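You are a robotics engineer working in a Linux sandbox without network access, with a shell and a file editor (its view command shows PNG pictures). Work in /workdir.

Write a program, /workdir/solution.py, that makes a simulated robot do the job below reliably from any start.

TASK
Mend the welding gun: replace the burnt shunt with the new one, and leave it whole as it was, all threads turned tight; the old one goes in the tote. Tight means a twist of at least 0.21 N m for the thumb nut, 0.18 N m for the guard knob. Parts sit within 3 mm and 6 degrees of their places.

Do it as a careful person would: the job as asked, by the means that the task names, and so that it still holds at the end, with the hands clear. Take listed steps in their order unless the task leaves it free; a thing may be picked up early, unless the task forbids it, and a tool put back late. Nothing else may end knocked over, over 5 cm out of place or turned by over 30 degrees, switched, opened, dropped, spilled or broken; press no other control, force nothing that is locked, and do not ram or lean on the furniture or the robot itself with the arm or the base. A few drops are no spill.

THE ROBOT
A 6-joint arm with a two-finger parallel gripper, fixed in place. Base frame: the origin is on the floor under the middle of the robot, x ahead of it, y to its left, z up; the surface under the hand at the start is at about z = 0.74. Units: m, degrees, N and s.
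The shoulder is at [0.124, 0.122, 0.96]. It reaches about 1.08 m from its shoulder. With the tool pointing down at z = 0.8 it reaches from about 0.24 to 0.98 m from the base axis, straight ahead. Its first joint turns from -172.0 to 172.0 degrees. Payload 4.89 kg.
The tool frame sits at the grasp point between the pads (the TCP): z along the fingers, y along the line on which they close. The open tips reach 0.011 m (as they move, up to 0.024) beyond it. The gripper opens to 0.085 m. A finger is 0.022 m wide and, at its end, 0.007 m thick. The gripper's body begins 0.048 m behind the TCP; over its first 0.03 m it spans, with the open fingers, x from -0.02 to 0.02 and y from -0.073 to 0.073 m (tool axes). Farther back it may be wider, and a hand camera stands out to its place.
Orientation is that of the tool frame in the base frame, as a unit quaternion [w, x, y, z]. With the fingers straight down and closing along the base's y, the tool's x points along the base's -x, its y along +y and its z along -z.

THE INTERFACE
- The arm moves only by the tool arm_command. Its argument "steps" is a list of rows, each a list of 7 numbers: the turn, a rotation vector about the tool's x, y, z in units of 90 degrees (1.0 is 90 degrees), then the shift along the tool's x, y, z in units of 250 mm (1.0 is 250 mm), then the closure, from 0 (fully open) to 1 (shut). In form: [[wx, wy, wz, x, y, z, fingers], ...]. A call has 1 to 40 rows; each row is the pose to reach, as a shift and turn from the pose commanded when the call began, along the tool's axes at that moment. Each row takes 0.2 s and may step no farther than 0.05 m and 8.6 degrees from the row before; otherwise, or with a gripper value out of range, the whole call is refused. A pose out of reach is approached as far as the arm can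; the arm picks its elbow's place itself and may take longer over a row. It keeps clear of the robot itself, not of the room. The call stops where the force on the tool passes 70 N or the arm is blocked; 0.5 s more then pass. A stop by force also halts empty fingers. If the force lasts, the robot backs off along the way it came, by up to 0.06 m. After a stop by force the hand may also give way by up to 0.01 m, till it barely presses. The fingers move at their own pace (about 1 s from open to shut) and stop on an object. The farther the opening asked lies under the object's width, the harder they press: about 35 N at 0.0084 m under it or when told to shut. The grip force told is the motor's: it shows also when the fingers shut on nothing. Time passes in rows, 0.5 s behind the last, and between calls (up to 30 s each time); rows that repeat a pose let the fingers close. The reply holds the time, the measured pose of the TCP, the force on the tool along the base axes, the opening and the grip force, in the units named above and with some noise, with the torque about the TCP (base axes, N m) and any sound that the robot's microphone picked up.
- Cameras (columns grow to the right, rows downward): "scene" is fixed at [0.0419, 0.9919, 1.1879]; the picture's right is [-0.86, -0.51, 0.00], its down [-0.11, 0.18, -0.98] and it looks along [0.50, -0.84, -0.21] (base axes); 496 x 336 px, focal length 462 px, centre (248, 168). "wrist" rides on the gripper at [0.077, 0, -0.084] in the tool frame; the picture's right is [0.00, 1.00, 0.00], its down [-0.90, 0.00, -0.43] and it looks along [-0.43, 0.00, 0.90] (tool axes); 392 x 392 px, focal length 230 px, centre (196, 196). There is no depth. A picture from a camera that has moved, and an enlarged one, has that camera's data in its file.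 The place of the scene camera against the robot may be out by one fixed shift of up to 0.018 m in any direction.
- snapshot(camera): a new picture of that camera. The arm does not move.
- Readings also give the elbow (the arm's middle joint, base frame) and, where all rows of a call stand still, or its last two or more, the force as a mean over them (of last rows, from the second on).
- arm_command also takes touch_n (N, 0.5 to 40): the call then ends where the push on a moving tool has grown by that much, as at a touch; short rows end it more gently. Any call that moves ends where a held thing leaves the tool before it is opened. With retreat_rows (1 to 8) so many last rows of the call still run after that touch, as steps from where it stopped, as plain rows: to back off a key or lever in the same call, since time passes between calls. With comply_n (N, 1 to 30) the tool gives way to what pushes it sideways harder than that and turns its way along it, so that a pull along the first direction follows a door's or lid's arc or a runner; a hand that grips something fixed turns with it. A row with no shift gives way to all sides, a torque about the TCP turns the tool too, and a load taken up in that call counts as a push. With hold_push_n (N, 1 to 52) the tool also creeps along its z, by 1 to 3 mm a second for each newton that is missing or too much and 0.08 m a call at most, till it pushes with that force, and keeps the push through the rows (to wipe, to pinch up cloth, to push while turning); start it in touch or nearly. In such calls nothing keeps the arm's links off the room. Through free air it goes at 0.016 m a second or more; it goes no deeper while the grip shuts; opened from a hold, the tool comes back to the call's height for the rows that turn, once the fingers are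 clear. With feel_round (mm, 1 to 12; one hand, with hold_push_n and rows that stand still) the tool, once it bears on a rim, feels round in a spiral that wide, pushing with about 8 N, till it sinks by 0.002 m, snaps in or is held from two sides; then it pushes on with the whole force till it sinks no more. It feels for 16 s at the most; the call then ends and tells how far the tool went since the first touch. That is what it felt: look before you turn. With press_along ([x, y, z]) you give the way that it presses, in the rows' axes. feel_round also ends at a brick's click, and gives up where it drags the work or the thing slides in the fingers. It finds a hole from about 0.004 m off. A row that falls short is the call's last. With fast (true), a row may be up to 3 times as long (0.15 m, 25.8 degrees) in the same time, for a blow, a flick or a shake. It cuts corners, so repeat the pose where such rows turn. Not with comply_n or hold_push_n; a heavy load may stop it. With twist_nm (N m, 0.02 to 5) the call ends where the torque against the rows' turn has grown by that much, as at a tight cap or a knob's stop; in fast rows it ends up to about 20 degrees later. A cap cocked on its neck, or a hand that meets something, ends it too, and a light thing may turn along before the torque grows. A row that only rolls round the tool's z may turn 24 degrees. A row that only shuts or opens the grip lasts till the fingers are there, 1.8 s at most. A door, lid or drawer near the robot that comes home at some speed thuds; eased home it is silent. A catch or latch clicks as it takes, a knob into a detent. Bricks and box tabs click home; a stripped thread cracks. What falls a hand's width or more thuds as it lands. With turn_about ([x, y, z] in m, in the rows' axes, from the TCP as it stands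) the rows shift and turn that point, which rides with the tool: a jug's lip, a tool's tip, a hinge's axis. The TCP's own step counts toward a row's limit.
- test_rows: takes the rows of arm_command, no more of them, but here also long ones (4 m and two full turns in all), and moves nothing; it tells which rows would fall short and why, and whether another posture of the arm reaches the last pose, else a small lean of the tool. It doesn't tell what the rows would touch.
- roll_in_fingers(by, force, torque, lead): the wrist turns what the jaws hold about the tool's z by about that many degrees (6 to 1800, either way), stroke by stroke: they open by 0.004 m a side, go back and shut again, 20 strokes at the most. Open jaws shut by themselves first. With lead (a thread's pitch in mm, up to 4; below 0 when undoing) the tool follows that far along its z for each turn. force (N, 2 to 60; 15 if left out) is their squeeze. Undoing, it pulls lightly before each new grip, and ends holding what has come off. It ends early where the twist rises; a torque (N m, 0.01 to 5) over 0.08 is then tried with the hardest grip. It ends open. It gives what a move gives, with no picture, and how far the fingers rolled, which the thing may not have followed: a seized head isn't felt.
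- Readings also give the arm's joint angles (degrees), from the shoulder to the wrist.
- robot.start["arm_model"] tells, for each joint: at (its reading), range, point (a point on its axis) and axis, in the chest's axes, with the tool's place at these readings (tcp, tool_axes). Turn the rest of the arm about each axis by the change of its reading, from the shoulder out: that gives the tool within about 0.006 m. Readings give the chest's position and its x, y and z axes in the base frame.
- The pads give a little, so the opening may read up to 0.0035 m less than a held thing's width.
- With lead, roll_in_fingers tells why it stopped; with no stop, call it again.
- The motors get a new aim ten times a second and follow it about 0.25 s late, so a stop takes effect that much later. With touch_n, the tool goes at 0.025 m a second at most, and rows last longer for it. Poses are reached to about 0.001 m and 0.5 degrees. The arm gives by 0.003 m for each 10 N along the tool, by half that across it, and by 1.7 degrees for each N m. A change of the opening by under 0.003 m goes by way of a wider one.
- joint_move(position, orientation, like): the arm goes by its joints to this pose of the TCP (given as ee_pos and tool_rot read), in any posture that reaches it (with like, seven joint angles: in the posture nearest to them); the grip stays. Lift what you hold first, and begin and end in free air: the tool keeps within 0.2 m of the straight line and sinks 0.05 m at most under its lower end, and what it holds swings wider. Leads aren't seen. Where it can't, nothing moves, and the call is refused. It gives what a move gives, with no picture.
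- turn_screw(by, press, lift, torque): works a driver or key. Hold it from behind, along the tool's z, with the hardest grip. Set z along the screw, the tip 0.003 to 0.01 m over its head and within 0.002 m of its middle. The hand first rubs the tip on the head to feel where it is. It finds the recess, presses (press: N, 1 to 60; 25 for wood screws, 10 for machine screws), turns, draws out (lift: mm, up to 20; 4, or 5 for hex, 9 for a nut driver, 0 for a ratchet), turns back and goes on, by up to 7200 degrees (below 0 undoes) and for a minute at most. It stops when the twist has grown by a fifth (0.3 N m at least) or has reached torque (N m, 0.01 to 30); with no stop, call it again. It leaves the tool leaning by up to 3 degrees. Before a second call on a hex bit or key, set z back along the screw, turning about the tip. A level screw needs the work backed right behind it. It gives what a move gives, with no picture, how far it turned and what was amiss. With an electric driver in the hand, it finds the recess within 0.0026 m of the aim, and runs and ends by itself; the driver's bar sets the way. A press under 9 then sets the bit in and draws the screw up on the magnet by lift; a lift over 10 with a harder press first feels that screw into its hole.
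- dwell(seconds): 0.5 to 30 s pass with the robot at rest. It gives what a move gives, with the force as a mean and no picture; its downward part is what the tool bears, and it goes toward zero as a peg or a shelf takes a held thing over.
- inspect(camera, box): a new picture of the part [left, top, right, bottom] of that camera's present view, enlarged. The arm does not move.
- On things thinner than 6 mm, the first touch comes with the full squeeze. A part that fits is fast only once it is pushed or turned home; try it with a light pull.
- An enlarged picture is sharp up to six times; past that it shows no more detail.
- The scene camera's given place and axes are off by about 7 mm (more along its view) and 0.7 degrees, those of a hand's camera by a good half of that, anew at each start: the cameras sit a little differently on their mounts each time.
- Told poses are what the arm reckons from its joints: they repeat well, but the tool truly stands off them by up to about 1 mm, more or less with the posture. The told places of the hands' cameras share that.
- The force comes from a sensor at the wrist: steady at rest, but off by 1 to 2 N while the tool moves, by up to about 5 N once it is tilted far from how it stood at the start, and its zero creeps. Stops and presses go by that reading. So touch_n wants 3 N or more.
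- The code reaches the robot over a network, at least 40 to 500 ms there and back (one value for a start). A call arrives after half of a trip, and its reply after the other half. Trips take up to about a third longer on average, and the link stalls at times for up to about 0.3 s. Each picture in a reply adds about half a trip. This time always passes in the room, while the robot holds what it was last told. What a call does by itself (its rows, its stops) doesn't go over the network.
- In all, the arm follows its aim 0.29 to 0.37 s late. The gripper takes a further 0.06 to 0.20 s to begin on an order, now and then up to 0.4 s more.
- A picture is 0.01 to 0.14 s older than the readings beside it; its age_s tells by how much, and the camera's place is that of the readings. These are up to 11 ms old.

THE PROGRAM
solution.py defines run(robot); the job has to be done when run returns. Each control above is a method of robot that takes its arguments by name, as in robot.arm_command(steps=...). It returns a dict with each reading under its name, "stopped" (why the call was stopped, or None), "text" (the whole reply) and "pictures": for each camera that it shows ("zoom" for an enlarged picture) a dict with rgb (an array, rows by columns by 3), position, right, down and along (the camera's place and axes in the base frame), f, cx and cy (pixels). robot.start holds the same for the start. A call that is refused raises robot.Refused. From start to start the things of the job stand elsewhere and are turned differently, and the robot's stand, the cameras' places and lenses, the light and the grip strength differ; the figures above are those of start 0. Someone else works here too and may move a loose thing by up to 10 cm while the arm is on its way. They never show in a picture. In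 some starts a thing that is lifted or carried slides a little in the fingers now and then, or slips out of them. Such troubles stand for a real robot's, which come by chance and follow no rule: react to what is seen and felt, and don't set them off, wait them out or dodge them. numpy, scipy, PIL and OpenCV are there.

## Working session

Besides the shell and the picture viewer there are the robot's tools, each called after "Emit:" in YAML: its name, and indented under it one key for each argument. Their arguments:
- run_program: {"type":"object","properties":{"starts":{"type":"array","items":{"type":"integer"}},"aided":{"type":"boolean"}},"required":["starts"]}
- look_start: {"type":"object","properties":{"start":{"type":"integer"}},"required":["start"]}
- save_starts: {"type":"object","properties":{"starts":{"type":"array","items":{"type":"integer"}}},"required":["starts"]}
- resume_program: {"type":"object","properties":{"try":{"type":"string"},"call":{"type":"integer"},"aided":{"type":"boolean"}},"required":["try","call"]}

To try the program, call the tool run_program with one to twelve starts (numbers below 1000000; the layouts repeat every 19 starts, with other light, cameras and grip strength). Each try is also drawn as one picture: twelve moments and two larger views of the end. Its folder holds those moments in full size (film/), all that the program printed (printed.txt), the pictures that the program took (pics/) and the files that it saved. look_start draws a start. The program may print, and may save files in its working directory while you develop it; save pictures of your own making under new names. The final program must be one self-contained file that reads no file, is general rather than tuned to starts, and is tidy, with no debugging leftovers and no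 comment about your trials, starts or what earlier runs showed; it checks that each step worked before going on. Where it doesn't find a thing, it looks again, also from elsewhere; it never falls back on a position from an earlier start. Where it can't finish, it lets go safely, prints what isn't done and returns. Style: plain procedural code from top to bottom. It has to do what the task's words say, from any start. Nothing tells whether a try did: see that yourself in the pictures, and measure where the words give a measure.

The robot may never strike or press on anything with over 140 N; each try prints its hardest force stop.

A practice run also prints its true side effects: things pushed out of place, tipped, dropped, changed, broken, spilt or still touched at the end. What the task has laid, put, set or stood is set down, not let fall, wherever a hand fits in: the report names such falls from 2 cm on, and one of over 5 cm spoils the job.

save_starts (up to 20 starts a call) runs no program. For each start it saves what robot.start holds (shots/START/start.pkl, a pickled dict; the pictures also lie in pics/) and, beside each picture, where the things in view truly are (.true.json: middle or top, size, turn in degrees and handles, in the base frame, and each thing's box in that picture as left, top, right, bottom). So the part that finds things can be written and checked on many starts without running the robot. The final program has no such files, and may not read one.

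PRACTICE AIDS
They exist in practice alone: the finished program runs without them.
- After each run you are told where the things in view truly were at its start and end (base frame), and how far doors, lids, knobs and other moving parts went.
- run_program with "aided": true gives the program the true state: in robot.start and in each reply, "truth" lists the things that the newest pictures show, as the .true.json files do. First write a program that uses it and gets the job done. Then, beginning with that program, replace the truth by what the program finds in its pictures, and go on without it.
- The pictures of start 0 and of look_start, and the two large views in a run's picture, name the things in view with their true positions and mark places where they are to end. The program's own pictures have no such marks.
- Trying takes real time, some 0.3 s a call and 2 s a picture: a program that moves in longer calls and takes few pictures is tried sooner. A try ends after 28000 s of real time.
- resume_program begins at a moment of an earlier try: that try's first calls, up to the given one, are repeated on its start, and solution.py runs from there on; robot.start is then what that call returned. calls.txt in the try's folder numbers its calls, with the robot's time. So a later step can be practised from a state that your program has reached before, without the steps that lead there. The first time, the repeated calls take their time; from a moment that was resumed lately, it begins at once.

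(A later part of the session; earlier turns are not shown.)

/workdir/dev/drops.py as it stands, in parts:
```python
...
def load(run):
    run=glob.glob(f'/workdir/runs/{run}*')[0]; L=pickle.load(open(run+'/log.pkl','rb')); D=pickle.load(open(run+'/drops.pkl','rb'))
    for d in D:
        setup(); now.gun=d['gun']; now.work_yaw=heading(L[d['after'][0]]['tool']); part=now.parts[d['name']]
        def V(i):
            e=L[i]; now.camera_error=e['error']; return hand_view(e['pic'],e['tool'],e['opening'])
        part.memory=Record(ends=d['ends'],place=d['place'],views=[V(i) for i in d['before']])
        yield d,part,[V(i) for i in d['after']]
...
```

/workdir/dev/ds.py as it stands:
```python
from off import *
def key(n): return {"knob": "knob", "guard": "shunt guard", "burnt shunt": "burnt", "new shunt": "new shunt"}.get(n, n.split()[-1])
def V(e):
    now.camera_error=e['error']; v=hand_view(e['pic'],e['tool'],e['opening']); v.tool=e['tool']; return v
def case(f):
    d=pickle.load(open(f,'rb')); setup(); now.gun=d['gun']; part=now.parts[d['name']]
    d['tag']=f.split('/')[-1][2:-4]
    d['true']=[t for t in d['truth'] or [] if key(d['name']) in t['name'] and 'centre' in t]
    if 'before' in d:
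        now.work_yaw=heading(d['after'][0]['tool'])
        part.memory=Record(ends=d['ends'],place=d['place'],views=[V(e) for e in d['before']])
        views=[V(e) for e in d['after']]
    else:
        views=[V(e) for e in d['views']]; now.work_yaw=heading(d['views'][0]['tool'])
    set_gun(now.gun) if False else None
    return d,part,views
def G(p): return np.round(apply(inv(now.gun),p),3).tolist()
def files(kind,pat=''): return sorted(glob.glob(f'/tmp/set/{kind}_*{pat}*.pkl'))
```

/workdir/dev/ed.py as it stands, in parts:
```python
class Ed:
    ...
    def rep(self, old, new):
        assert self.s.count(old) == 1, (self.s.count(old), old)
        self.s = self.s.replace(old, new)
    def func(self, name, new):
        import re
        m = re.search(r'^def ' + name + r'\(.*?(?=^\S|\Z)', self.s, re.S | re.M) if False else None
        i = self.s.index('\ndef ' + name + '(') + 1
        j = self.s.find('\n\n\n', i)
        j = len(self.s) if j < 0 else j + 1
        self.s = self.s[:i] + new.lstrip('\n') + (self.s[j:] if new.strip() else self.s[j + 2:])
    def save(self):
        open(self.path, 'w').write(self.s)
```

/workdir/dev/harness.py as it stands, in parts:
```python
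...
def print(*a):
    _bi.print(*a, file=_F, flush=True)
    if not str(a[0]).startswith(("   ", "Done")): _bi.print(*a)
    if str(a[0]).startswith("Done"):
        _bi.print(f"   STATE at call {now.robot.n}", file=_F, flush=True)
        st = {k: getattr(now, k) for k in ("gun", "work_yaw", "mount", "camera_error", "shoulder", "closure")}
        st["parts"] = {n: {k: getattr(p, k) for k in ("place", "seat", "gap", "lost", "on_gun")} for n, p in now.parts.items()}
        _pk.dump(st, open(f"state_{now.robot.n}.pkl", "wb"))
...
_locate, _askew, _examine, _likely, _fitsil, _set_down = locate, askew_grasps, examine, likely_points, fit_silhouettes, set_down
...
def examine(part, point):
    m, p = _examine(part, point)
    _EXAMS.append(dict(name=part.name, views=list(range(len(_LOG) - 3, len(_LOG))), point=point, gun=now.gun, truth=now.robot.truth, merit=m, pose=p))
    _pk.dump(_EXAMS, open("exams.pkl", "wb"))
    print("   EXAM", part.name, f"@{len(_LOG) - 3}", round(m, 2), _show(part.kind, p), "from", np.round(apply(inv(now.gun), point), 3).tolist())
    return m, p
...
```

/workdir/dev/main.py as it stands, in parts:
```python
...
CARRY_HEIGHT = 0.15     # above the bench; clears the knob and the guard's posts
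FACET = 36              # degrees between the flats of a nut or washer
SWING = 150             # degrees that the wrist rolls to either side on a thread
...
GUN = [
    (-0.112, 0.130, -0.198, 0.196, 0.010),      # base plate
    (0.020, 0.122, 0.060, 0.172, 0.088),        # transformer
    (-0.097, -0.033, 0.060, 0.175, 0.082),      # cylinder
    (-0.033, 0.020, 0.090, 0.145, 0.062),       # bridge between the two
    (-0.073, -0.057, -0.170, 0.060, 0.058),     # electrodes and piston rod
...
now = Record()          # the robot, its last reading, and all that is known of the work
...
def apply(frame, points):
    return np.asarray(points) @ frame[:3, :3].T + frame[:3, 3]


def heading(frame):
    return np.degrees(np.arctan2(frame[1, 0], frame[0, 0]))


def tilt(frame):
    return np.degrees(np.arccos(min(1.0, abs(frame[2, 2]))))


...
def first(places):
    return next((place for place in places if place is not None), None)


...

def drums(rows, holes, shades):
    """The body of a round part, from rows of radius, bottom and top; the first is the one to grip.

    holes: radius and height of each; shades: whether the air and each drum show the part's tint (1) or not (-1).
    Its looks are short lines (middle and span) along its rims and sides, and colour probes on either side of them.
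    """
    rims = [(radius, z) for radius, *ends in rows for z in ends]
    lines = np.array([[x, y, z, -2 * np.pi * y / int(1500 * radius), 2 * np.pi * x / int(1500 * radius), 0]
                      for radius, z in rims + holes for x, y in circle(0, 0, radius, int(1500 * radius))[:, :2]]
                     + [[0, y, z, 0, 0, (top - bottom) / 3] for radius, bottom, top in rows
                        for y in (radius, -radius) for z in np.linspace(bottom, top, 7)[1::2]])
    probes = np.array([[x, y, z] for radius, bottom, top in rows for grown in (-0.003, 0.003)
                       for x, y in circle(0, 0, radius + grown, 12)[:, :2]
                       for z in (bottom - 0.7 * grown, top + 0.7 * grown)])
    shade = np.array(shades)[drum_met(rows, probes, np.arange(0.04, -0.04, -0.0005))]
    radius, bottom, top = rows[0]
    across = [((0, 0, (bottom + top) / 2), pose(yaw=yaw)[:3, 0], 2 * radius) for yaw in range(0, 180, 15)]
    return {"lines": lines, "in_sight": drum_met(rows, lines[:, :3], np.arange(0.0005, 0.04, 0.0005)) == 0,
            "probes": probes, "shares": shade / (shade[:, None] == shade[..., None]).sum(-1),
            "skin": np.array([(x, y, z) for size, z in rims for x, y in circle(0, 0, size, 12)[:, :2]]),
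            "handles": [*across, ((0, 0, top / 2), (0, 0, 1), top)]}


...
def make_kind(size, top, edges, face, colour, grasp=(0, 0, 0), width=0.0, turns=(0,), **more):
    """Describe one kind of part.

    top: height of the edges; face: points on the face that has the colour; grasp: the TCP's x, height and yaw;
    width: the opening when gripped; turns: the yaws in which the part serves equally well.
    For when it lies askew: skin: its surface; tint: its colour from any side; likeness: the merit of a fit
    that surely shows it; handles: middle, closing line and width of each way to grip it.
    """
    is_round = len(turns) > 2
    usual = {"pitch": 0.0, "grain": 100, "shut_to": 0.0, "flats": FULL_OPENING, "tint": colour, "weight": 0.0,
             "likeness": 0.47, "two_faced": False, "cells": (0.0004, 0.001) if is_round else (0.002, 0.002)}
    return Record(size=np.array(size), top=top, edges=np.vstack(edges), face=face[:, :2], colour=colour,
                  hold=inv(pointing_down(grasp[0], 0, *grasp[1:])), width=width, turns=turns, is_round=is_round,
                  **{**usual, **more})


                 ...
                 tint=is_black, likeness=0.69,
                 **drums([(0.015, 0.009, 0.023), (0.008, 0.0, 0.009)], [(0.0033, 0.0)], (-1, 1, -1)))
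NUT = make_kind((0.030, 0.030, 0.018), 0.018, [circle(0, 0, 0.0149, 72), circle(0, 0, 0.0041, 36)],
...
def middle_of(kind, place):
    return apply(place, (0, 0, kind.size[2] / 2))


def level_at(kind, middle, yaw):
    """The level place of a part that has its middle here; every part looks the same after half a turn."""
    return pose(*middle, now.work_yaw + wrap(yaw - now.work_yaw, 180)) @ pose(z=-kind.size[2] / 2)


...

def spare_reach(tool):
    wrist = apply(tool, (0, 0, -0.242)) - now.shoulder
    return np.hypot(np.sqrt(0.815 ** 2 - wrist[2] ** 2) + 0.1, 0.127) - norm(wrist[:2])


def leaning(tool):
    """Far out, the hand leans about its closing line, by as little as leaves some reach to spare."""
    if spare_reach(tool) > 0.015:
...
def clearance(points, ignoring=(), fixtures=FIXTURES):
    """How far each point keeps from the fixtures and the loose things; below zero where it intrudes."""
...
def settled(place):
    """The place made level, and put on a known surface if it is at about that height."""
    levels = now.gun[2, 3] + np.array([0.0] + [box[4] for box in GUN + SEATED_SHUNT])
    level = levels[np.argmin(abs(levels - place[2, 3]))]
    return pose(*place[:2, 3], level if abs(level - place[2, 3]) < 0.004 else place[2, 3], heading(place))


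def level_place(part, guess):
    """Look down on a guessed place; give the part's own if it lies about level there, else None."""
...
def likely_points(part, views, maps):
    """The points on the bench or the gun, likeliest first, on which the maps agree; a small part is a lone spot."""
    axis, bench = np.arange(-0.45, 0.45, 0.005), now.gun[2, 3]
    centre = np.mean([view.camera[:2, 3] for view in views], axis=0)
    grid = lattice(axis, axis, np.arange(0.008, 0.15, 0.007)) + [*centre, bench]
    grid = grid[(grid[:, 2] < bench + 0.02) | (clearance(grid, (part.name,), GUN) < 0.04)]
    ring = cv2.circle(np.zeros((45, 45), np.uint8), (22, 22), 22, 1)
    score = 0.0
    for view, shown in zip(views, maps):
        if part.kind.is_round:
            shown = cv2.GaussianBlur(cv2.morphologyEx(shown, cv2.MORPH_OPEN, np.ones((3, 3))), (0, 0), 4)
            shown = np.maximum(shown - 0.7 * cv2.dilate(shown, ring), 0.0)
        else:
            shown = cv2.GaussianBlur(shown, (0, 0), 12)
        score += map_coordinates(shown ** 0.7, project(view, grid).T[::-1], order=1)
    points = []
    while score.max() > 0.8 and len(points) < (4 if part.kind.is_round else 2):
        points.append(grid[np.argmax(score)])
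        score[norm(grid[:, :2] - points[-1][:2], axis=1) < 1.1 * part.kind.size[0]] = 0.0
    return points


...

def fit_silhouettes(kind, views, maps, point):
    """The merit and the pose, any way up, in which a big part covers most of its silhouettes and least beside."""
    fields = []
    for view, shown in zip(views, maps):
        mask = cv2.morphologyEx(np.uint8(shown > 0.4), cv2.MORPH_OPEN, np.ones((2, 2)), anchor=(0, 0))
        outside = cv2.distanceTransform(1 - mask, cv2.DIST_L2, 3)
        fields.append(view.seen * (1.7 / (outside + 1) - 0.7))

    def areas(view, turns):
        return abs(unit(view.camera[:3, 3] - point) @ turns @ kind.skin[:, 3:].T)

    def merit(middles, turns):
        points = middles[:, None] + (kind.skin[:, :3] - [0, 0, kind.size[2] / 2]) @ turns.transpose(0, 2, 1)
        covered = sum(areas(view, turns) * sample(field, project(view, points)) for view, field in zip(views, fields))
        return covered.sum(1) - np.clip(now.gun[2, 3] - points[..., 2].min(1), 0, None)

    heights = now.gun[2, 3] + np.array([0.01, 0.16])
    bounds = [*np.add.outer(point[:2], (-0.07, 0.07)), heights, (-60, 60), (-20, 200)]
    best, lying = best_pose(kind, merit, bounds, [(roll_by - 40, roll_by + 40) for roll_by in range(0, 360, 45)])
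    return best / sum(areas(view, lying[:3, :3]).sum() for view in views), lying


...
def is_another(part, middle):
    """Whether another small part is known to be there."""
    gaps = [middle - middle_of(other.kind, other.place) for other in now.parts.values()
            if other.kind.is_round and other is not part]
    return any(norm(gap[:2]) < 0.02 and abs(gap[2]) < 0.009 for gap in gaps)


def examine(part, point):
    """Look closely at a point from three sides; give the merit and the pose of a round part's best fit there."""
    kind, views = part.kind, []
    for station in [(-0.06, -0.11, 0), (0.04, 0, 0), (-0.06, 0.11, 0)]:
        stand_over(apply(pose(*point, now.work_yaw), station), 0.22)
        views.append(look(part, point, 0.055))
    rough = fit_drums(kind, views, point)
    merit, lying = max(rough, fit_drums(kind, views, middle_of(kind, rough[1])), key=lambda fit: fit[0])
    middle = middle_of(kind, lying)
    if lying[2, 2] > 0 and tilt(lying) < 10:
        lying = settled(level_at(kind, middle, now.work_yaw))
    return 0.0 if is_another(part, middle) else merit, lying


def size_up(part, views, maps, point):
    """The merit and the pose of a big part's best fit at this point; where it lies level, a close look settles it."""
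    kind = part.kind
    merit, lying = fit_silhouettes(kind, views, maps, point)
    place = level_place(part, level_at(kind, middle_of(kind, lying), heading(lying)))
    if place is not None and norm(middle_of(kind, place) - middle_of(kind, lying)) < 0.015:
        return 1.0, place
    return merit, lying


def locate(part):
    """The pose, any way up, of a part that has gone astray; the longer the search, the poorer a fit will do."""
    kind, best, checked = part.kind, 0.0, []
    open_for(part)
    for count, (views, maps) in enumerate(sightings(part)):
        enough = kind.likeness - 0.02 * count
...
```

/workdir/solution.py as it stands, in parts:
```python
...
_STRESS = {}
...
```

```bash
cd /workdir/dev; cat expC.py; cat ed.py; cat build.sh; cat t2.py | head -60
```

```text
class _Over(Exception): pass
_park = park
def _drop(part):
    now.held = None
    part.place, part.lost = pose(*now.tool[:2, 3], now.gun[2, 3], heading(now.tool @ now.hold)), True
    print("DROP", part.name, "at", np.round(apply(inv(now.gun) @ now.tool @ now.hold, (0, 0, 0)), 3), "tilt", round(tilt(now.tool)))
    set_opening(open_width(part.kind))
    command([[0, 0, 0, 0, 0, -0.003]] * 3)
def _tilted(part):
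    for _ in range(400):
        big = not part.kind.is_round
        place = now.gun @ pose(_RNG.uniform(-0.28, -0.15), _RNG.uniform(-0.25, 0.25))
        lean = _RNG.uniform(70, 100) if part.kind is not GUARD else _RNG.uniform(0, 30)
        tool = pointing_down(*place[:2, 3], now.gun[2, 3] + (_RNG.uniform(0.07, 0.11) if part.kind is not GUARD else 0.16), _RNG.uniform(-180, 180)) @ turned(about_y=lean)
        if part.kind is GUARD: tool = tool @ turned(about_x=_RNG.choice((-1, 1)) * _RNG.uniform(50, 75))
        if abs(tool[:3, 2] @ wrist_axes(tool)[2]) < 0.6 and abs(wrist_angle(tool)) < 130 and ease(part, place, tool, 0.05) > 0.007 and clearance(apply(tool @ now.hold, part.kind.skin[:, :3]) - [0, 0, 0.2], (part.name,)) > 0.02:
            up = pointing_down(*tool[:2, 3], carry_height() + 0.04, heading(tool @ turned(about_y=-lean)) if part.kind is not GUARD else heading(tool))
            travel(up)
            for share in (0.5, 1.0):
                turn = Rotation.from_matrix((inv(up) @ tool)[:3, :3]).as_rotvec() * share
                goal = up @ nudge([0, 0, 0, *turn]); rel = inv(now.tool) @ goal
                rv = Rotation.from_matrix(rel[:3, :3]).as_rotvec(degrees=True)
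                command([[*(rv * k / 8), *(rel[:3, 3] * k / 8)] for k in (1, 2, 3, 4, 5, 6, 7, 8, 8)])
            d = inv(now.tool)[:3, :3] @ [0, 0, tool[2, 3] - now.tool[2, 3]]
            command([[0, 0, 0, *(d * k / 12)] for k in range(1, 13)])
            _drop(part)
            d = inv(now.tool)[:3, :3] @ [0, 0, 0.12]
            command([[0, 0, 0, *(d * k / 4)] for k in range(1, 5)])
            rel = inv(now.tool) @ up; rv = Rotation.from_matrix(rel[:3, :3]).as_rotvec(degrees=True)
            command([[*(rv * k / 16), *(rel[:3, 3] * k / 16)] for k in range(1, 17)])
            return
    print("no tilted pose"); _drop(part)
def _fling(part, a, b, share):
    pa, pb = hand_pose(part, a, now.hold), hand_pose(part, b, now.hold)
    height = max(carry_height(pb), pa[2, 3])
    line = pb[:3, 3] - pa[:3, 3]; line[2] = 0; length = norm(line); u = line / length
    lead = min(0.08, share * length)
    travel(pose(*(u * (share * length - lead))) @ raised(pa, height - pa[2, 3]))
    d = inv(now.tool)[:3, :3] @ u
    shut, wide = now.closure, float(1 - open_width(part.kind) / FULL_OPENING)
    rows = [[0, 0, 0, *(d * lead * k / 2 / 0.25), shut if k < 3 else wide] for k in (1, 2, 3)]
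    note(now.robot.arm_command(steps=np.array(rows + rows[-1:]).tolist()))
    _drop(part)
def _tilt_of(part):
    ts = _true_all(part); p = apply(inv(now.gun), part.memory.place[:3, 3])
    return min(ts, key=lambda t: norm(np.subtract(t[0], p)))[2] if ts else None
def experiment():
    global TRIES
    TRIES = 4; dead = set(); tested = False
    while now.reading["time_s"] < 2300 and len(dead) < 3:
        name = _RNG.choice(["knob"] * 6 + ["front nut"] * 4 + ["front washer"] * 3 + ["guard"] * 4 + ["new shunt"] * 2)
        if name in dead: continue
        part = now.parts[name]
        try:
            persist(take, part, part.seat)
            try:
                if _RNG.random() < 0.6: _tilted(part)
                else: _fling(part, part.memory.place, part.seat, _RNG.uniform(0.25, 0.95))
            except Setback as why:
                print("natural", why)
            t0 = now.reading["time_s"]
            persist(take, part, part.seat)
            print("RESULT ok", name, "dt", round(now.reading["time_s"] - t0), "true tilt", _tilt_of(part))
            if name == "front nut" and not tested and (_tilt_of(part) or 0) > 150:
                tested = True
                try:
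                    slip_on(part); start_thread(part); print("RESULT upside-down nut took on its thread")
                except Setback as why:
                    print("RESULT upside-down nut:", why)
            persist(_park, part)
        except Setback as why:
            print("RESULT FAIL", name, why); dead.add(name)
            if now.held is not None: rise(); _drop(now.held)
            rise()
def park(part):
    if part.name == "rear nut": return
    if part.name == "rear washer":
        experiment(); raise _Over()
    _park(part)
_run2 = run
def run(robot):
    try: _run2(robot)
    except _Over: pass
class Ed:
    def __init__(self, path='main.py'):
        self.path = path; self.s = open(path).read()
    def rep(self, old, new):
        assert self.s.count(old) == 1, (self.s.count(old), old)
        self.s = self.s.replace(old, new)
    def func(self, name, new):
        import re
        m = re.search(r'^def ' + name + r'\(.*?(?=^\S|\Z)', self.s, re.S | re.M) if False else None
        i = self.s.index('\ndef ' + name + '(') + 1
        j = self.s.find('\n\n\n', i)
        j = len(self.s) if j < 0 else j + 1
        self.s = self.s[:i] + new.lstrip('\n') + (self.s[j:] if new.strip() else self.s[j + 2:])
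    def save(self):
        open(self.path, 'w').write(self.s)
#!/bin/sh
cd /workdir/dev
if [ "$1" = final ]; then cp main.py ../solution.py; else cat main.py harness.py > ../solution.py; fi
python -m py_compile ../solution.py && rm -rf ../__pycache__
from ds import *
import sys,time
KIND={'knob':KNOB,'nut':NUT,'washer':WASHER,'shunt guard':GUARD,'new shunt':NEW_SHUNT,'burnt':BURNT_SHUNT,'tote':TOTE}
def known(d,part,target):
    now.parts={part.name:part}
    for i,t in enumerate(d['truth']):
        for k,kind in KIND.items():
            if k in t['name'] and t is not target:
                c=t.get('centre',t.get('top')); z=t['foot_top_z'][0] if 'foot_top_z' in t else now.gun[2,3]
                now.parts[str(i)]=Record(name=str(i),kind=kind,place=pose(c[0],c[1],z,t['yaw']+(0 if kind is TOTE else 90)),on_gun=False)
mode=sys.argv[1]; last=None; ranks=[]
import os
PART=int(os.environ.get('PART',0)); cnt=0
for f in files('d'):
    d,part,views=case(f)
    if part.kind.is_round==(mode[:3]=='big'): continue
    sig=(d['tag'][:6],d['name'],[np.round(t['centre'],2).tolist() for t in d['true']])
    if sig==last or not d['true']: continue
    last=sig
    ts=[t for t in d['true'] if not (abs(G(t['centre'])[0]-0.065)<0.004 and abs(G(t['centre'])[1])<0.004 and d['name'][:4]!='rear')]
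    if not ts: continue
    cnt+=1
    if 'PART' in os.environ and cnt%2!=PART: continue
    known(d,part,ts[0])
    maps=[change(part,o,n) for o,n in zip(part.memory.views,views)]
    if 'odd' in mode:
        if part.kind.is_round and not 0<G(ts[0]['centre'])[2]<0.018: continue
        maps=[oddity(part,v) for v in views]
    t0=time.time(); P=likely_points(part,views,maps); dt=time.time()-t0
    lim=0.02 if part.kind.is_round else 0.07
    hit=[(k,t) for k,p in enumerate(P) for t in ts if norm(p-t['centre'])<lim]
    t=hit[0][1] if hit else ts[0]
    ranks.append(hit[0][0] if hit else 9)
    extra=''
    if not part.kind.is_round:
        for p in P[:1]:
            t1=time.time()
            m,l=fit_silhouettes(part.kind,views,maps,p); extra+=' | %.2f err %s tilt %.0f %.0fs'%(m,np.round((middle_of(part.kind,l)-t['centre'])*1e3),np.degrees(np.arccos(l[2,2])),time.time()-t1)
    print(d['tag'],d['name'],G(t['centre']),t['tilt'],'moved %.3f'%norm(d['place'][:2,3]-t['centre'][:2]),'rank',ranks[-1],'n',len(P),'%.1f'%dt,extra,flush=True)
print(sys.argv[1:],np.bincount(ranks))
```

```bash
cd /workdir/dev; cp main.py main_v5.py; python - <<'E'
from ed import Ed
e=Ed()
e.rep('''                 **drums([(0.015, 0.009, 0.023), (0.008, 0.0, 0.009)], [(0.0033, 0.0)], (-1, 1, -1)))''',
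'''                 **drums([(0.015, 0.009, 0.023), (0.008, 0.0, 0.009)], [(0.0033, 0.0), (0.012, 0.023)], (-1, 1, -1)))''')
e.rep('''def drums(rows, holes, shades):''','''def drums(rows, rings, shades):''')
e.rep('''    holes: radius and height of each; shades: whether the air and each drum show the part's tint (1) or not (-1).
''','''    rings: radius and height of the holes and other circles on its faces; shades: whether the air and each drum
    show the part's tint (1) or not (-1).
''')
e.rep("for radius, z in rims + holes for","for radius, z in rims + rings for")
e.rep('"likeness": 0.47,','"likeness": 0.42,')
e.rep('''    middle = middle_of(kind, lying)
    if lying[2, 2] > 0 and tilt(lying) < 10:
        lying = settled(level_at(kind, middle, now.work_yaw))
    return 0.0 if is_another(part, middle) else merit, lying
''','''    if is_another(part, middle_of(kind, lying)):
        return 0.0, lying
    level = level_at(kind, middle_of(kind, lying), now.work_yaw)
    if lying[2, 2] > 0 and tilt(lying) < 10:
        return merit, settled(level)
    if lying[2, 2] > 0 and tilt(lying) < 35 and merit > 0.6:
        return merit, first([level_place(part, level), lying])
    return merit, lying
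''')
e.rep('''def fit_silhouettes(kind, views, maps, point):
    """The merit and the pose, any way up, in which a big part covers most of its silhouettes and least beside."""''',
'''def fit_silhouettes(kind, views, maps, point, rolls):
    """The merit and the pose, near one of the rolls, in which a big part covers its silhouettes and least beside."""''')
e.rep("for roll_by in range(0, 360, 45)])","for roll_by in rolls])")
e.func('size_up','''
def size_up(part, views, maps, point):
    """The merit and the pose of a big part's best fit at this point; where it lies level, a close look settles it.

    One that is not level and has nothing to lean on lies on its side or back.
    """
    kind = part.kind
    merit, lying = fit_silhouettes(kind, views, maps, point, range(0, 360, 45))
    place = level_place(part, level_at(kind, middle_of(kind, lying), heading(lying)))
    if place is not None and norm(middle_of(kind, place) - middle_of(kind, lying)) < 0.015:
        return 1.0, place
    if lying[2, 2] > 0.6 and clearance(apply(lying, kind.skin[:, :3]), (part.name,)).min() > 0.015:
        return fit_silhouettes(kind, views, maps, point, range(90, 271, 45))
    return merit, lying
''')
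e.rep('''    grid = grid[(grid[:, 2] < bench + 0.02) | (clearance(grid, (part.name,), GUN) < 0.04)]
''','''    grid = grid[(grid[:, 2] < bench + 0.02) | (clearance(grid, (part.name,), GUN) < 0.04)]
    grid = grid[norm(grid[:, :2] - now.shoulder[:2], axis=1) < REACH]
''')
e.rep('''FACET = 36 ''','''REACH = 1.02            # from the shoulder, beyond which nothing on the bench can be picked up
FACET = 36 ''')
e.func('spare_reach','''
def spare_reach(tool):
    """How much farther out the tool could go; where the arm spans the leaflet, its elbow has to stay up."""
    wrist = apply(tool, (0, 0, -0.242)) - now.shoulder
    spans_leaflet = now.gun is not None and apply(inv(now.gun), now.shoulder)[0] > 0
    return np.hypot(np.sqrt((0.8 if spans_leaflet else 0.815) ** 2 - wrist[2] ** 2) + 0.1, 0.127) - norm(wrist[:2])
''')
e.save()
s=open('harness.py').read()
s=s.replace('''def fit_silhouettes(kind, views, maps, point):
    m, p = _fitsil(kind, views, maps, point)''','''def fit_silhouettes(kind, views, maps, point, rolls):
    m, p = _fitsil(kind, views, maps, point, rolls)''')
s=s.replace('''    m, p = _examine(part, point)
    _EXAMS.append(dict(name=part.name, views=list(range(len(_LOG) - 3, len(_LOG)))''','''    i0 = len(_LOG); m, p = _examine(part, point)
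    _EXAMS.append(dict(name=part.name, views=list(range(i0, i0 + 3))''').replace('f"@{len(_LOG) - 3}"','f"@{i0}"')
open('harness.py','w').write(s)
s=open('t2.py').read().replace("fit_silhouettes(part.kind,views,maps,p);","fit_silhouettes(part.kind,views,maps,p,range(0,360,45));")
open('t2.py','w').write(s)
E
python - <<'E'
# layouts: where is the shoulder in the gun frame, and how far is the gun
import glob,pickle,numpy as np
from numpy.linalg import inv,norm
seen={}
for f in sorted(glob.glob('/workdir/runs/*/state_*.pkl')):
    n=int(f.split('start')[1].split('/')[0])
    if n%19 in seen: continue
    s=pickle.load(open(f,'rb')); g=s['gun']; sh=(inv(g)@[*s['shoulder'],1])[:3]
    seen[n%19]=(np.round(sh,2), round(norm(sh[:2]),2), {k:np.round((inv(g)@s['parts'][k]['place'])[:2,3],2).tolist() for k in ('tote','new shunt')})
for k in sorted(seen): print(k,*seen[k])
E
```

```text
0 [-0.55  0.    0.22] 0.55 {'tote': [0.05, -0.39], 'new shunt': [0.13, 0.24]}
1 [-0.62 -0.09  0.22] 0.62 {'tote': [0.06, -0.38], 'new shunt': [-0.06, 0.32]}
2 [-0.62 -0.04  0.22] 0.62 {'tote': [0.09, -0.41], 'new shunt': [0.05, 0.32]}
3 [-0.6   0.15  0.22] 0.62 {'tote': [0.13, -0.32], 'new shunt': [-0.0, 0.0]}
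4 [-0.55 -0.1   0.22] 0.56 {'tote': [0.07, -0.38], 'new shunt': [-0.09, 0.22]}
5 [-0.62 -0.19  0.22] 0.65 {'tote': [0.11, -0.33], 'new shunt': [-0.17, 0.1]}
6 [-0.55  0.05  0.22] 0.55 {'tote': [0.19, -0.24], 'new shunt': [0.04, 0.23]}
7 [-0.72 -0.04  0.22] 0.72 {'tote': [0.19, -0.36], 'new shunt': [-0.0, 0.33]}
8 [-0.62 -0.14  0.22] 0.63 {'tote': [0.13, -0.4], 'new shunt': [0.13, 0.25]}
9 [-0.67 -0.04  0.22] 0.67 {'tote': [0.09, -0.33], 'new shunt': [0.16, 0.29]}
10 [-0.67  0.04  0.22] 0.67 {'tote': [0.09, -0.39], 'new shunt': [-0.0, 0.31]}
11 [-0.67 -0.19  0.22] 0.69 {'tote': [0.12, -0.33], 'new shunt': [-0.2, 0.23]}
12 [-0.67 -0.09  0.22] 0.67 {'tote': [0.08, -0.32], 'new shunt': [0.08, 0.26]}
13 [-0.67  0.01  0.22] 0.67 {'tote': [0.04, -0.38], 'new shunt': [-0.13, 0.28]}
14 [-0.67 -0.09  0.22] 0.67 {'tote': [0.08, -0.37], 'new shunt': [-0.03, 0.3]}
15 [0.75 0.04 0.22] 0.75 {'tote': [0.05, -0.32], 'new shunt': [0.16, 0.21]}
16 [-0.72  0.01  0.22] 0.72 {'tote': [0.05, -0.36], 'new shunt': [-0.0, 0.0]}
17 [-0.55  0.05  0.22] 0.55 {'tote': [0.18, -0.32], 'new shunt': [-0.19, 0.31]}
```

```bash
cd /workdir/dev; ls -d ../runs/*start18 ../runs/*start15 ../runs/*start34; cat > stress.py <<'E'
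_STRESS.update(washer=(0.3,0.3), guard=(0.3,0.5), shunt=(0.3,0.55), nut=(0.2,0.4), knob=(0.25,0.4))
PATIENCE = 900
class _Over(Exception): pass
_note, _run3 = note, run
def note(reading):
    if reading["time_s"] > 3200: raise _Over()
    return _note(reading)
def run(robot):
    try: _run3(robot)
    except _Over: print("Out of the test's time")
E
./build.sh; cat stress.py >> ../solution.py; python -m pyflakes main.py; python -m py_compile ../solution.py; rm -rf ../__pycache__; df -h /workdir | tail -1; du -sh /workdir/runs
```

```text
../runs/012_start15
../runs/012_start18
../runs/029_start15
../runs/029_start18
../runs/030_start15
../runs/037_start34
/dev/vda        252G   11G   71G  13% /
6.8G	/workdir/runs
python3.13: No module named pyflakes
```

Emit:
run_program:
  starts: [37,38,39,40,41,42,43,44,45,53]
  aided: true

```text
start 37: the program ran to its end; ended at 2160 s after 996 calls; force stops 0; side effects: none; picture: runs/038_start37/film.png
truly, at the start (base frame, m): new shunt middle [0.694, 0.418, 0.761], turned 116.0 degrees; pressure washer middle [0.695, 0.05, 0.821], turned -90.0 degrees; pressure washer middle [0.825, 0.05, 0.821], turned -90.0 degrees; shunt guard middle [0.76, 0.05, 0.844], turned -90.0 degrees; guard knob middle [0.76, -0.002, 0.872], turned -90.0 degrees; burnt shunt middle [0.76, 0.05, 0.831], turned -90.0 degrees; tote top [0.951, -0.19, 0.744], turned -105.0 degrees
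truly, at the end (base frame, m): new shunt middle [0.761, 0.05, 0.831], turned 90.0 degrees; pressure washer middle [0.696, 0.049, 0.821], turned -152.0 degrees; pressure washer middle [0.824, 0.049, 0.821], turned -108.0 degrees; shunt guard middle [0.76, 0.05, 0.844], turned -90.0 degrees; guard knob middle [0.76, -0.002, 0.872], turned -137.0 degrees; burnt shunt middle [0.951, -0.192, 0.765], turned 165.0 degrees; tote top [0.951, -0.19, 0.744], turned -105.0 degrees; leaflet middle [1.034, 0.194, 0.873], turned -92.0 degrees; tote middle [0.951, -0.19, 0.757], turned -105.0 degrees
Trying again: the burnt shunt slipped out of the fingers.
DROP front washer at [-0.065 -0.001  0.107]
Trying again: the front washer was let go on purpose.
DROP front nut at [-0.066  0.001  0.108]
Trying again: the front nut was let go on purpose.
Trying again: the front nut slipped out of the fingers.

start 38: the program ran to its end; ended at 2699 s after 1246 calls; force stops 0; side effects: none; picture: runs/038_start38/film.png
truly, at the start (base frame, m): new shunt middle [0.738, 0.238, 0.761], turned 24.0 degrees; shunt guard middle [0.61, 0.0, 0.844], turned -90.0 degrees; guard knob middle [0.61, -0.052, 0.872], turned -90.0 degrees; tote top [0.665, -0.395, 0.744], turned -85.0 degrees; tote middle [0.665, -0.395, 0.757], turned -85.0 degrees
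truly, at the end (base frame, m): shunt guard middle [0.61, 0.0, 0.844], turned -90.0 degrees; guard knob middle [0.61, -0.052, 0.872], turned -149.0 degrees; burnt shunt middle [0.663, -0.397, 0.765], turned 6.0 degrees; tote top [0.665, -0.395, 0.744], turned -85.0 degrees
DROP knob at [-0.123 -0.096  0.15 ]
Trying again: the knob was let go on purpose.
Trying again: the knob does not stand level yet.
DROP guard at [-0.07   0.32   0.086]
Trying again: the guard was let go on purpose.
DROP front nut at [-0.19   0.12   0.076]
Trying again: the front nut was let go on purpose.
DROP front washer at [-0.17   0.     0.011]
Trying again: the front washer was let go on purpose.
Trying again: the guard slipped out of the fingers.

start 39: the program ran to its end; ended at 3201 s after 1470 calls; force stops 0; side effects: none; picture: runs/038_start39/film.png
truly, at the start (base frame, m): new shunt middle [0.158, 0.688, 0.761], turned -37.0 degrees; shunt guard middle [0.431, 0.502, 0.844], turned -45.0 degrees; guard knob middle [0.468, 0.465, 0.872], turned -45.0 degrees; burnt shunt middle [0.431, 0.502, 0.831], turned -45.0 degrees; tote top [0.741, 0.276, 0.744], turned -13.0 degrees
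truly, at the end (base frame, m): new shunt middle [0.431, 0.503, 0.831], turned 135.0 degrees; pressure washer middle [0.385, 0.457, 0.821], turned -60.0 degrees; pressure washer middle [0.477, 0.548, 0.821], turned -61.0 degrees; shunt guard middle [0.424, 0.127, 0.756], turned -45.0 degrees; thumb nut middle [0.17, 0.665, 0.752], turned -105.0 degrees; thumb nut middle [0.477, 0.548, 0.835], turned -102.0 degrees; guard knob middle [0.381, 0.283, 0.751], turned -56.0 degrees; burnt shunt middle [0.738, 0.277, 0.765], turned -101.0 degrees; tote top [0.741, 0.276, 0.744], turned -13.0 degrees
DROP knob at [-0.179 -0.117  0.151]
Trying again: the knob was let go on purpose.
DROP burnt shunt at [ 0.015 -0.094  0.151]
Trying again: the burnt shunt was let go on purpose.
Trying again: the hand met something on its way.
Trying again: the hand met something on its way.
Trying again: the hand met something on its way.
Trying again: the burnt shunt does not stand level yet.
DROP burnt shunt at [-0.132 -0.442  0.15 ]
Trying again: the burnt shunt was let go on purpose.
Trying again: the new shunt slipped out of the fingers.
Trying again: the new shunt slipped out of the fingers.
DROP front nut at [-0.09   0.023  0.108]
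Trying again: the front nut was let go on purpose.
Trying again: the front nut slipped out of the fingers.
Trying again: the front nut slipped out of the fingers.
Trying again: the front nut does not stand level yet.
Out of the test's time

start 40: the program ran to its end; ended at 2458 s after 1180 calls; force stops 0; side effects: none; picture: runs/038_start40/film.png
truly, at the start (base frame, m): new shunt middle [0.273, 0.724, 0.761], turned 18.0 degrees; shunt guard middle [0.467, 0.467, 0.844], turned -45.0 degrees; guard knob middle [0.503, 0.43, 0.872], turned -45.0 degrees; burnt shunt middle [0.467, 0.467, 0.831], turned -45.0 degrees; tote top [0.82, 0.239, 0.744], turned -59.0 degrees
truly, at the end (base frame, m): shunt guard middle [0.466, 0.466, 0.844], turned -45.0 degrees; guard knob middle [0.503, 0.43, 0.872], turned -60.0 degrees; burnt shunt middle [0.817, 0.239, 0.765], turned 32.0 degrees; leaflet middle [0.627, 0.736, 0.873], turned -54.0 degrees
DROP guard at [-0.085 -0.249  0.151]
Trying again: the guard was let go on purpose.
DROP front nut at [-0.164 -0.081  0.111]
Trying again: the front nut was let go on purpose.
Trying again: the front nut does not stand level yet.
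DROP rear nut at [-0.127  0.266  0.149]
Trying again: the rear nut was let go on purpose.
DROP rear washer at [ 0.065 -0.     0.107]
Trying again: the rear washer was let go on purpose.
Trying again: the front nut is not where it was.

start 41: the program ran to its end; ended at 2522 s after 1089 calls; force stops 0; side effects: none; picture: runs/038_start41/film.png
truly, at the start (base frame, m): new shunt middle [0.684, 0.112, 0.761], turned -92.0 degrees; shunt guard middle [0.66, -0.15, 0.844], turned -90.0 degrees; guard knob middle [0.66, -0.202, 0.872], turned -90.0 degrees; tote top [0.788, -0.469, 0.744], turned -119.0 degrees
truly, at the end (base frame, m): new shunt middle [0.661, -0.15, 0.831], turned -90.0 degrees; shunt guard middle [0.66, -0.15, 0.844], turned -90.0 degrees; guard knob middle [0.66, -0.202, 0.872], turned -108.0 degrees; burnt shunt middle [0.786, -0.469, 0.765], turned -29.0 degrees; tote top [0.788, -0.469, 0.744], turned -119.0 degrees; leaflet middle [0.972, -0.083, 0.873], turned -97.0 degrees
DROP front nut at [-0.191 -0.24   0.077]
Trying again: the front nut was let go on purpose.
DROP rear washer at [0.068 0.104 0.107]
Trying again: the rear washer was let go on purpose.
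Trying again: the new shunt slipped out of the fingers.
DROP rear washer at [0.065 0.    0.108]
Trying again: the rear washer was let go on purpose.
DROP rear washer at [ 0.065 -0.     0.107]
Trying again: the rear washer was let go on purpose.

start 42: the program ran to its end; ended at 1575 s after 709 calls; force stops 0; side effects: none; picture: runs/038_start42/film.png
truly, at the start (base frame, m): new shunt middle [0.522, 0.317, 0.761], turned 86.0 degrees; shunt guard middle [0.61, 0.1, 0.844], turned -90.0 degrees; guard knob middle [0.61, 0.048, 0.872], turned -90.0 degrees; tote top [0.679, -0.279, 0.744], turned -98.0 degrees; leaflet middle [0.936, 0.156, 0.873], turned -90.0 degrees
truly, at the end (base frame, m): new shunt middle [0.522, 0.317, 0.761], turned 86.0 degrees; shunt guard middle [0.61, 0.1, 0.844], turned -90.0 degrees; guard knob middle [0.525, 0.057, 0.766], turned 97.0 degrees; tote top [0.679, -0.279, 0.744], turned -98.0 degrees; leaflet middle [0.936, 0.156, 0.873], turned -90.0 degrees
DROP knob at [-0.179 -0.116  0.151]
Trying again: the knob was let go on purpose.
Trying again: the knob is nowhere to be seen.
Stopped: the knob is nowhere to be seen. Not done: take off the knob; take off the guard; take off the front nut; take off the rear nut; take off the front washer; take off the rear washer; lay the burnt shunt in the tote; fit the new shunt; fit the rear washer; fit the front washer; fit the rear nut; fit the front nut; fit the guard; fit the knob.

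start 43: the program ran to its end; ended at 2315 s after 1066 calls; force stops 0; side effects: none; picture: runs/038_start43/film.png
truly, at the start (base frame, m): new shunt middle [0.175, 0.524, 0.761], turned -166.0 degrees; pressure washer middle [0.315, 0.527, 0.821], turned -45.0 degrees; pressure washer middle [0.407, 0.619, 0.821], turned -45.0 degrees; shunt guard middle [0.361, 0.573, 0.844], turned -45.0 degrees; guard knob middle [0.397, 0.536, 0.872], turned -45.0 degrees; burnt shunt middle [0.361, 0.573, 0.831], turned -45.0 degrees; tote top [0.675, 0.415, 0.744], turned -18.0 degrees
truly, at the end (base frame, m): new shunt middle [0.36, 0.572, 0.831], turned -45.0 degrees; pressure washer middle [0.315, 0.527, 0.821], turned -63.0 degrees; shunt guard middle [0.361, 0.573, 0.844], turned -45.0 degrees; guard knob middle [0.397, 0.536, 0.872], turned -58.0 degrees; burnt shunt middle [0.676, 0.411, 0.765], turned -108.0 degrees; tote top [0.675, 0.415, 0.744], turned -18.0 degrees; leaflet middle [0.65, 0.771, 0.873], turned -47.0 degrees
DROP knob at [-0.12  -0.146  0.15 ]
Trying again: the knob was let go on purpose.
Trying again: the knob does not stand level yet.
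DROP front washer at [-0.15  -0.02   0.033]
Trying again: the front washer was let go on purpose.

start 44: the program ran to its end; ended at 1541 s after 660 calls; force stops 0; side effects: none; picture: runs/038_start44/film.png
truly, at the start (base frame, m): new shunt middle [0.645, 0.183, 0.761], turned -89.0 degrees; shunt guard middle [0.61, -0.05, 0.844], turned -90.0 degrees; guard knob middle [0.61, -0.102, 0.872], turned -90.0 degrees; burnt shunt middle [0.61, -0.05, 0.831], turned -90.0 degrees; tote top [0.808, -0.295, 0.744], turned -119.0 degrees
truly, at the end (base frame, m): new shunt middle [0.645, 0.183, 0.761], turned -89.0 degrees; shunt guard middle [0.61, -0.05, 0.844], turned -90.0 degrees; guard knob middle [0.418, -0.164, 0.751], turned 170.0 degrees; burnt shunt middle [0.61, -0.05, 0.831], turned -90.0 degrees; tote top [0.808, -0.295, 0.744], turned -119.0 degrees; leaflet middle [0.868, 0.06, 0.873], turned -96.0 degrees
DROP knob at [-0.19 -0.12  0.15]
Trying again: the knob was let go on purpose.
Trying again: the knob does not stand level yet.
Stopped: the knob does not stand level yet. Not done: take off the knob; take off the guard; take off the front nut; take off the rear nut; take off the front washer; take off the rear washer; lay the burnt shunt in the tote; fit the new shunt; fit the rear washer; fit the front washer; fit the rear nut; fit the front nut; fit the guard; fit the knob.

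start 45: the program ran to its end; ended at 2497 s after 1052 calls; force stops 0; side effects: none; picture: runs/038_start45/film.png
truly, at the start (base frame, m): new shunt middle [0.302, 0.771, 0.761], turned 26.0 degrees; shunt guard middle [0.537, 0.537, 0.844], turned -45.0 degrees; guard knob middle [0.574, 0.501, 0.872], turned -45.0 degrees; burnt shunt middle [0.537, 0.537, 0.831], turned -45.0 degrees; tote top [0.93, 0.418, 0.744], turned -31.0 degrees
truly, at the end (base frame, m): new shunt middle [0.537, 0.538, 0.831], turned -45.0 degrees; shunt guard middle [0.538, 0.537, 0.844], turned -45.0 degrees; guard knob middle [0.574, 0.501, 0.872], turned -83.0 degrees; burnt shunt middle [0.934, 0.429, 0.765], turned -120.0 degrees; tote top [0.93, 0.418, 0.744], turned -31.0 degrees; leaflet middle [0.763, 0.779, 0.873], turned -54.0 degrees
DROP knob at [-0.19 -0.12  0.  ]
Trying again: the knob was let go on purpose.
DROP guard at [-0.013 -0.143  0.15 ]
Trying again: the guard was let go on purpose.
Trying again: the front nut slipped out of the fingers.
DROP rear washer at [0.067 0.105 0.088]
Trying again: the rear washer was let go on purpose.
DROP burnt shunt at [ 0.066 -0.294  0.151]
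Trying again: the burnt shunt was let go on purpose.

start 53: the program ran to its end; ended at 1197 s after 542 calls; force stops 0; side effects: none; picture: runs/038_start53/film.png
truly, at the start (base frame, m): new shunt middle [0.599, 0.297, 0.761], turned 105.0 degrees; shunt guard middle [0.559, 0.559, 0.844], turned 135.0 degrees; guard knob middle [0.522, 0.595, 0.872], turned 135.0 degrees; tote top [0.296, 0.749, 0.744], turned 137.0 degrees
truly, at the end (base frame, m): new shunt middle [0.599, 0.297, 0.761], turned 105.0 degrees; shunt guard middle [0.559, 0.559, 0.844], turned 135.0 degrees; guard knob middle [1.033, 0.278, 0.753], turned -100.0 degrees; tote top [0.296, 0.749, 0.744], turned 137.0 degrees; leaflet middle [0.305, 0.353, 0.873], turned 128.0 degrees; tote middle [0.296, 0.749, 0.757], turned 137.0 degrees
DROP knob at [-0.011  0.077  0.15 ]
Trying again: the knob was let go on purpose.
Stopped: the knob does not stand level yet. Not done: take off the knob; take off the guard; take off the front nut; take off the rear nut; take off the front washer; take off the rear washer; lay the burnt shunt in the tote; fit the new shunt; fit the rear washer; fit the front washer; fit the rear nut; fit the front nut; fit the guard; fit the knob.
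```

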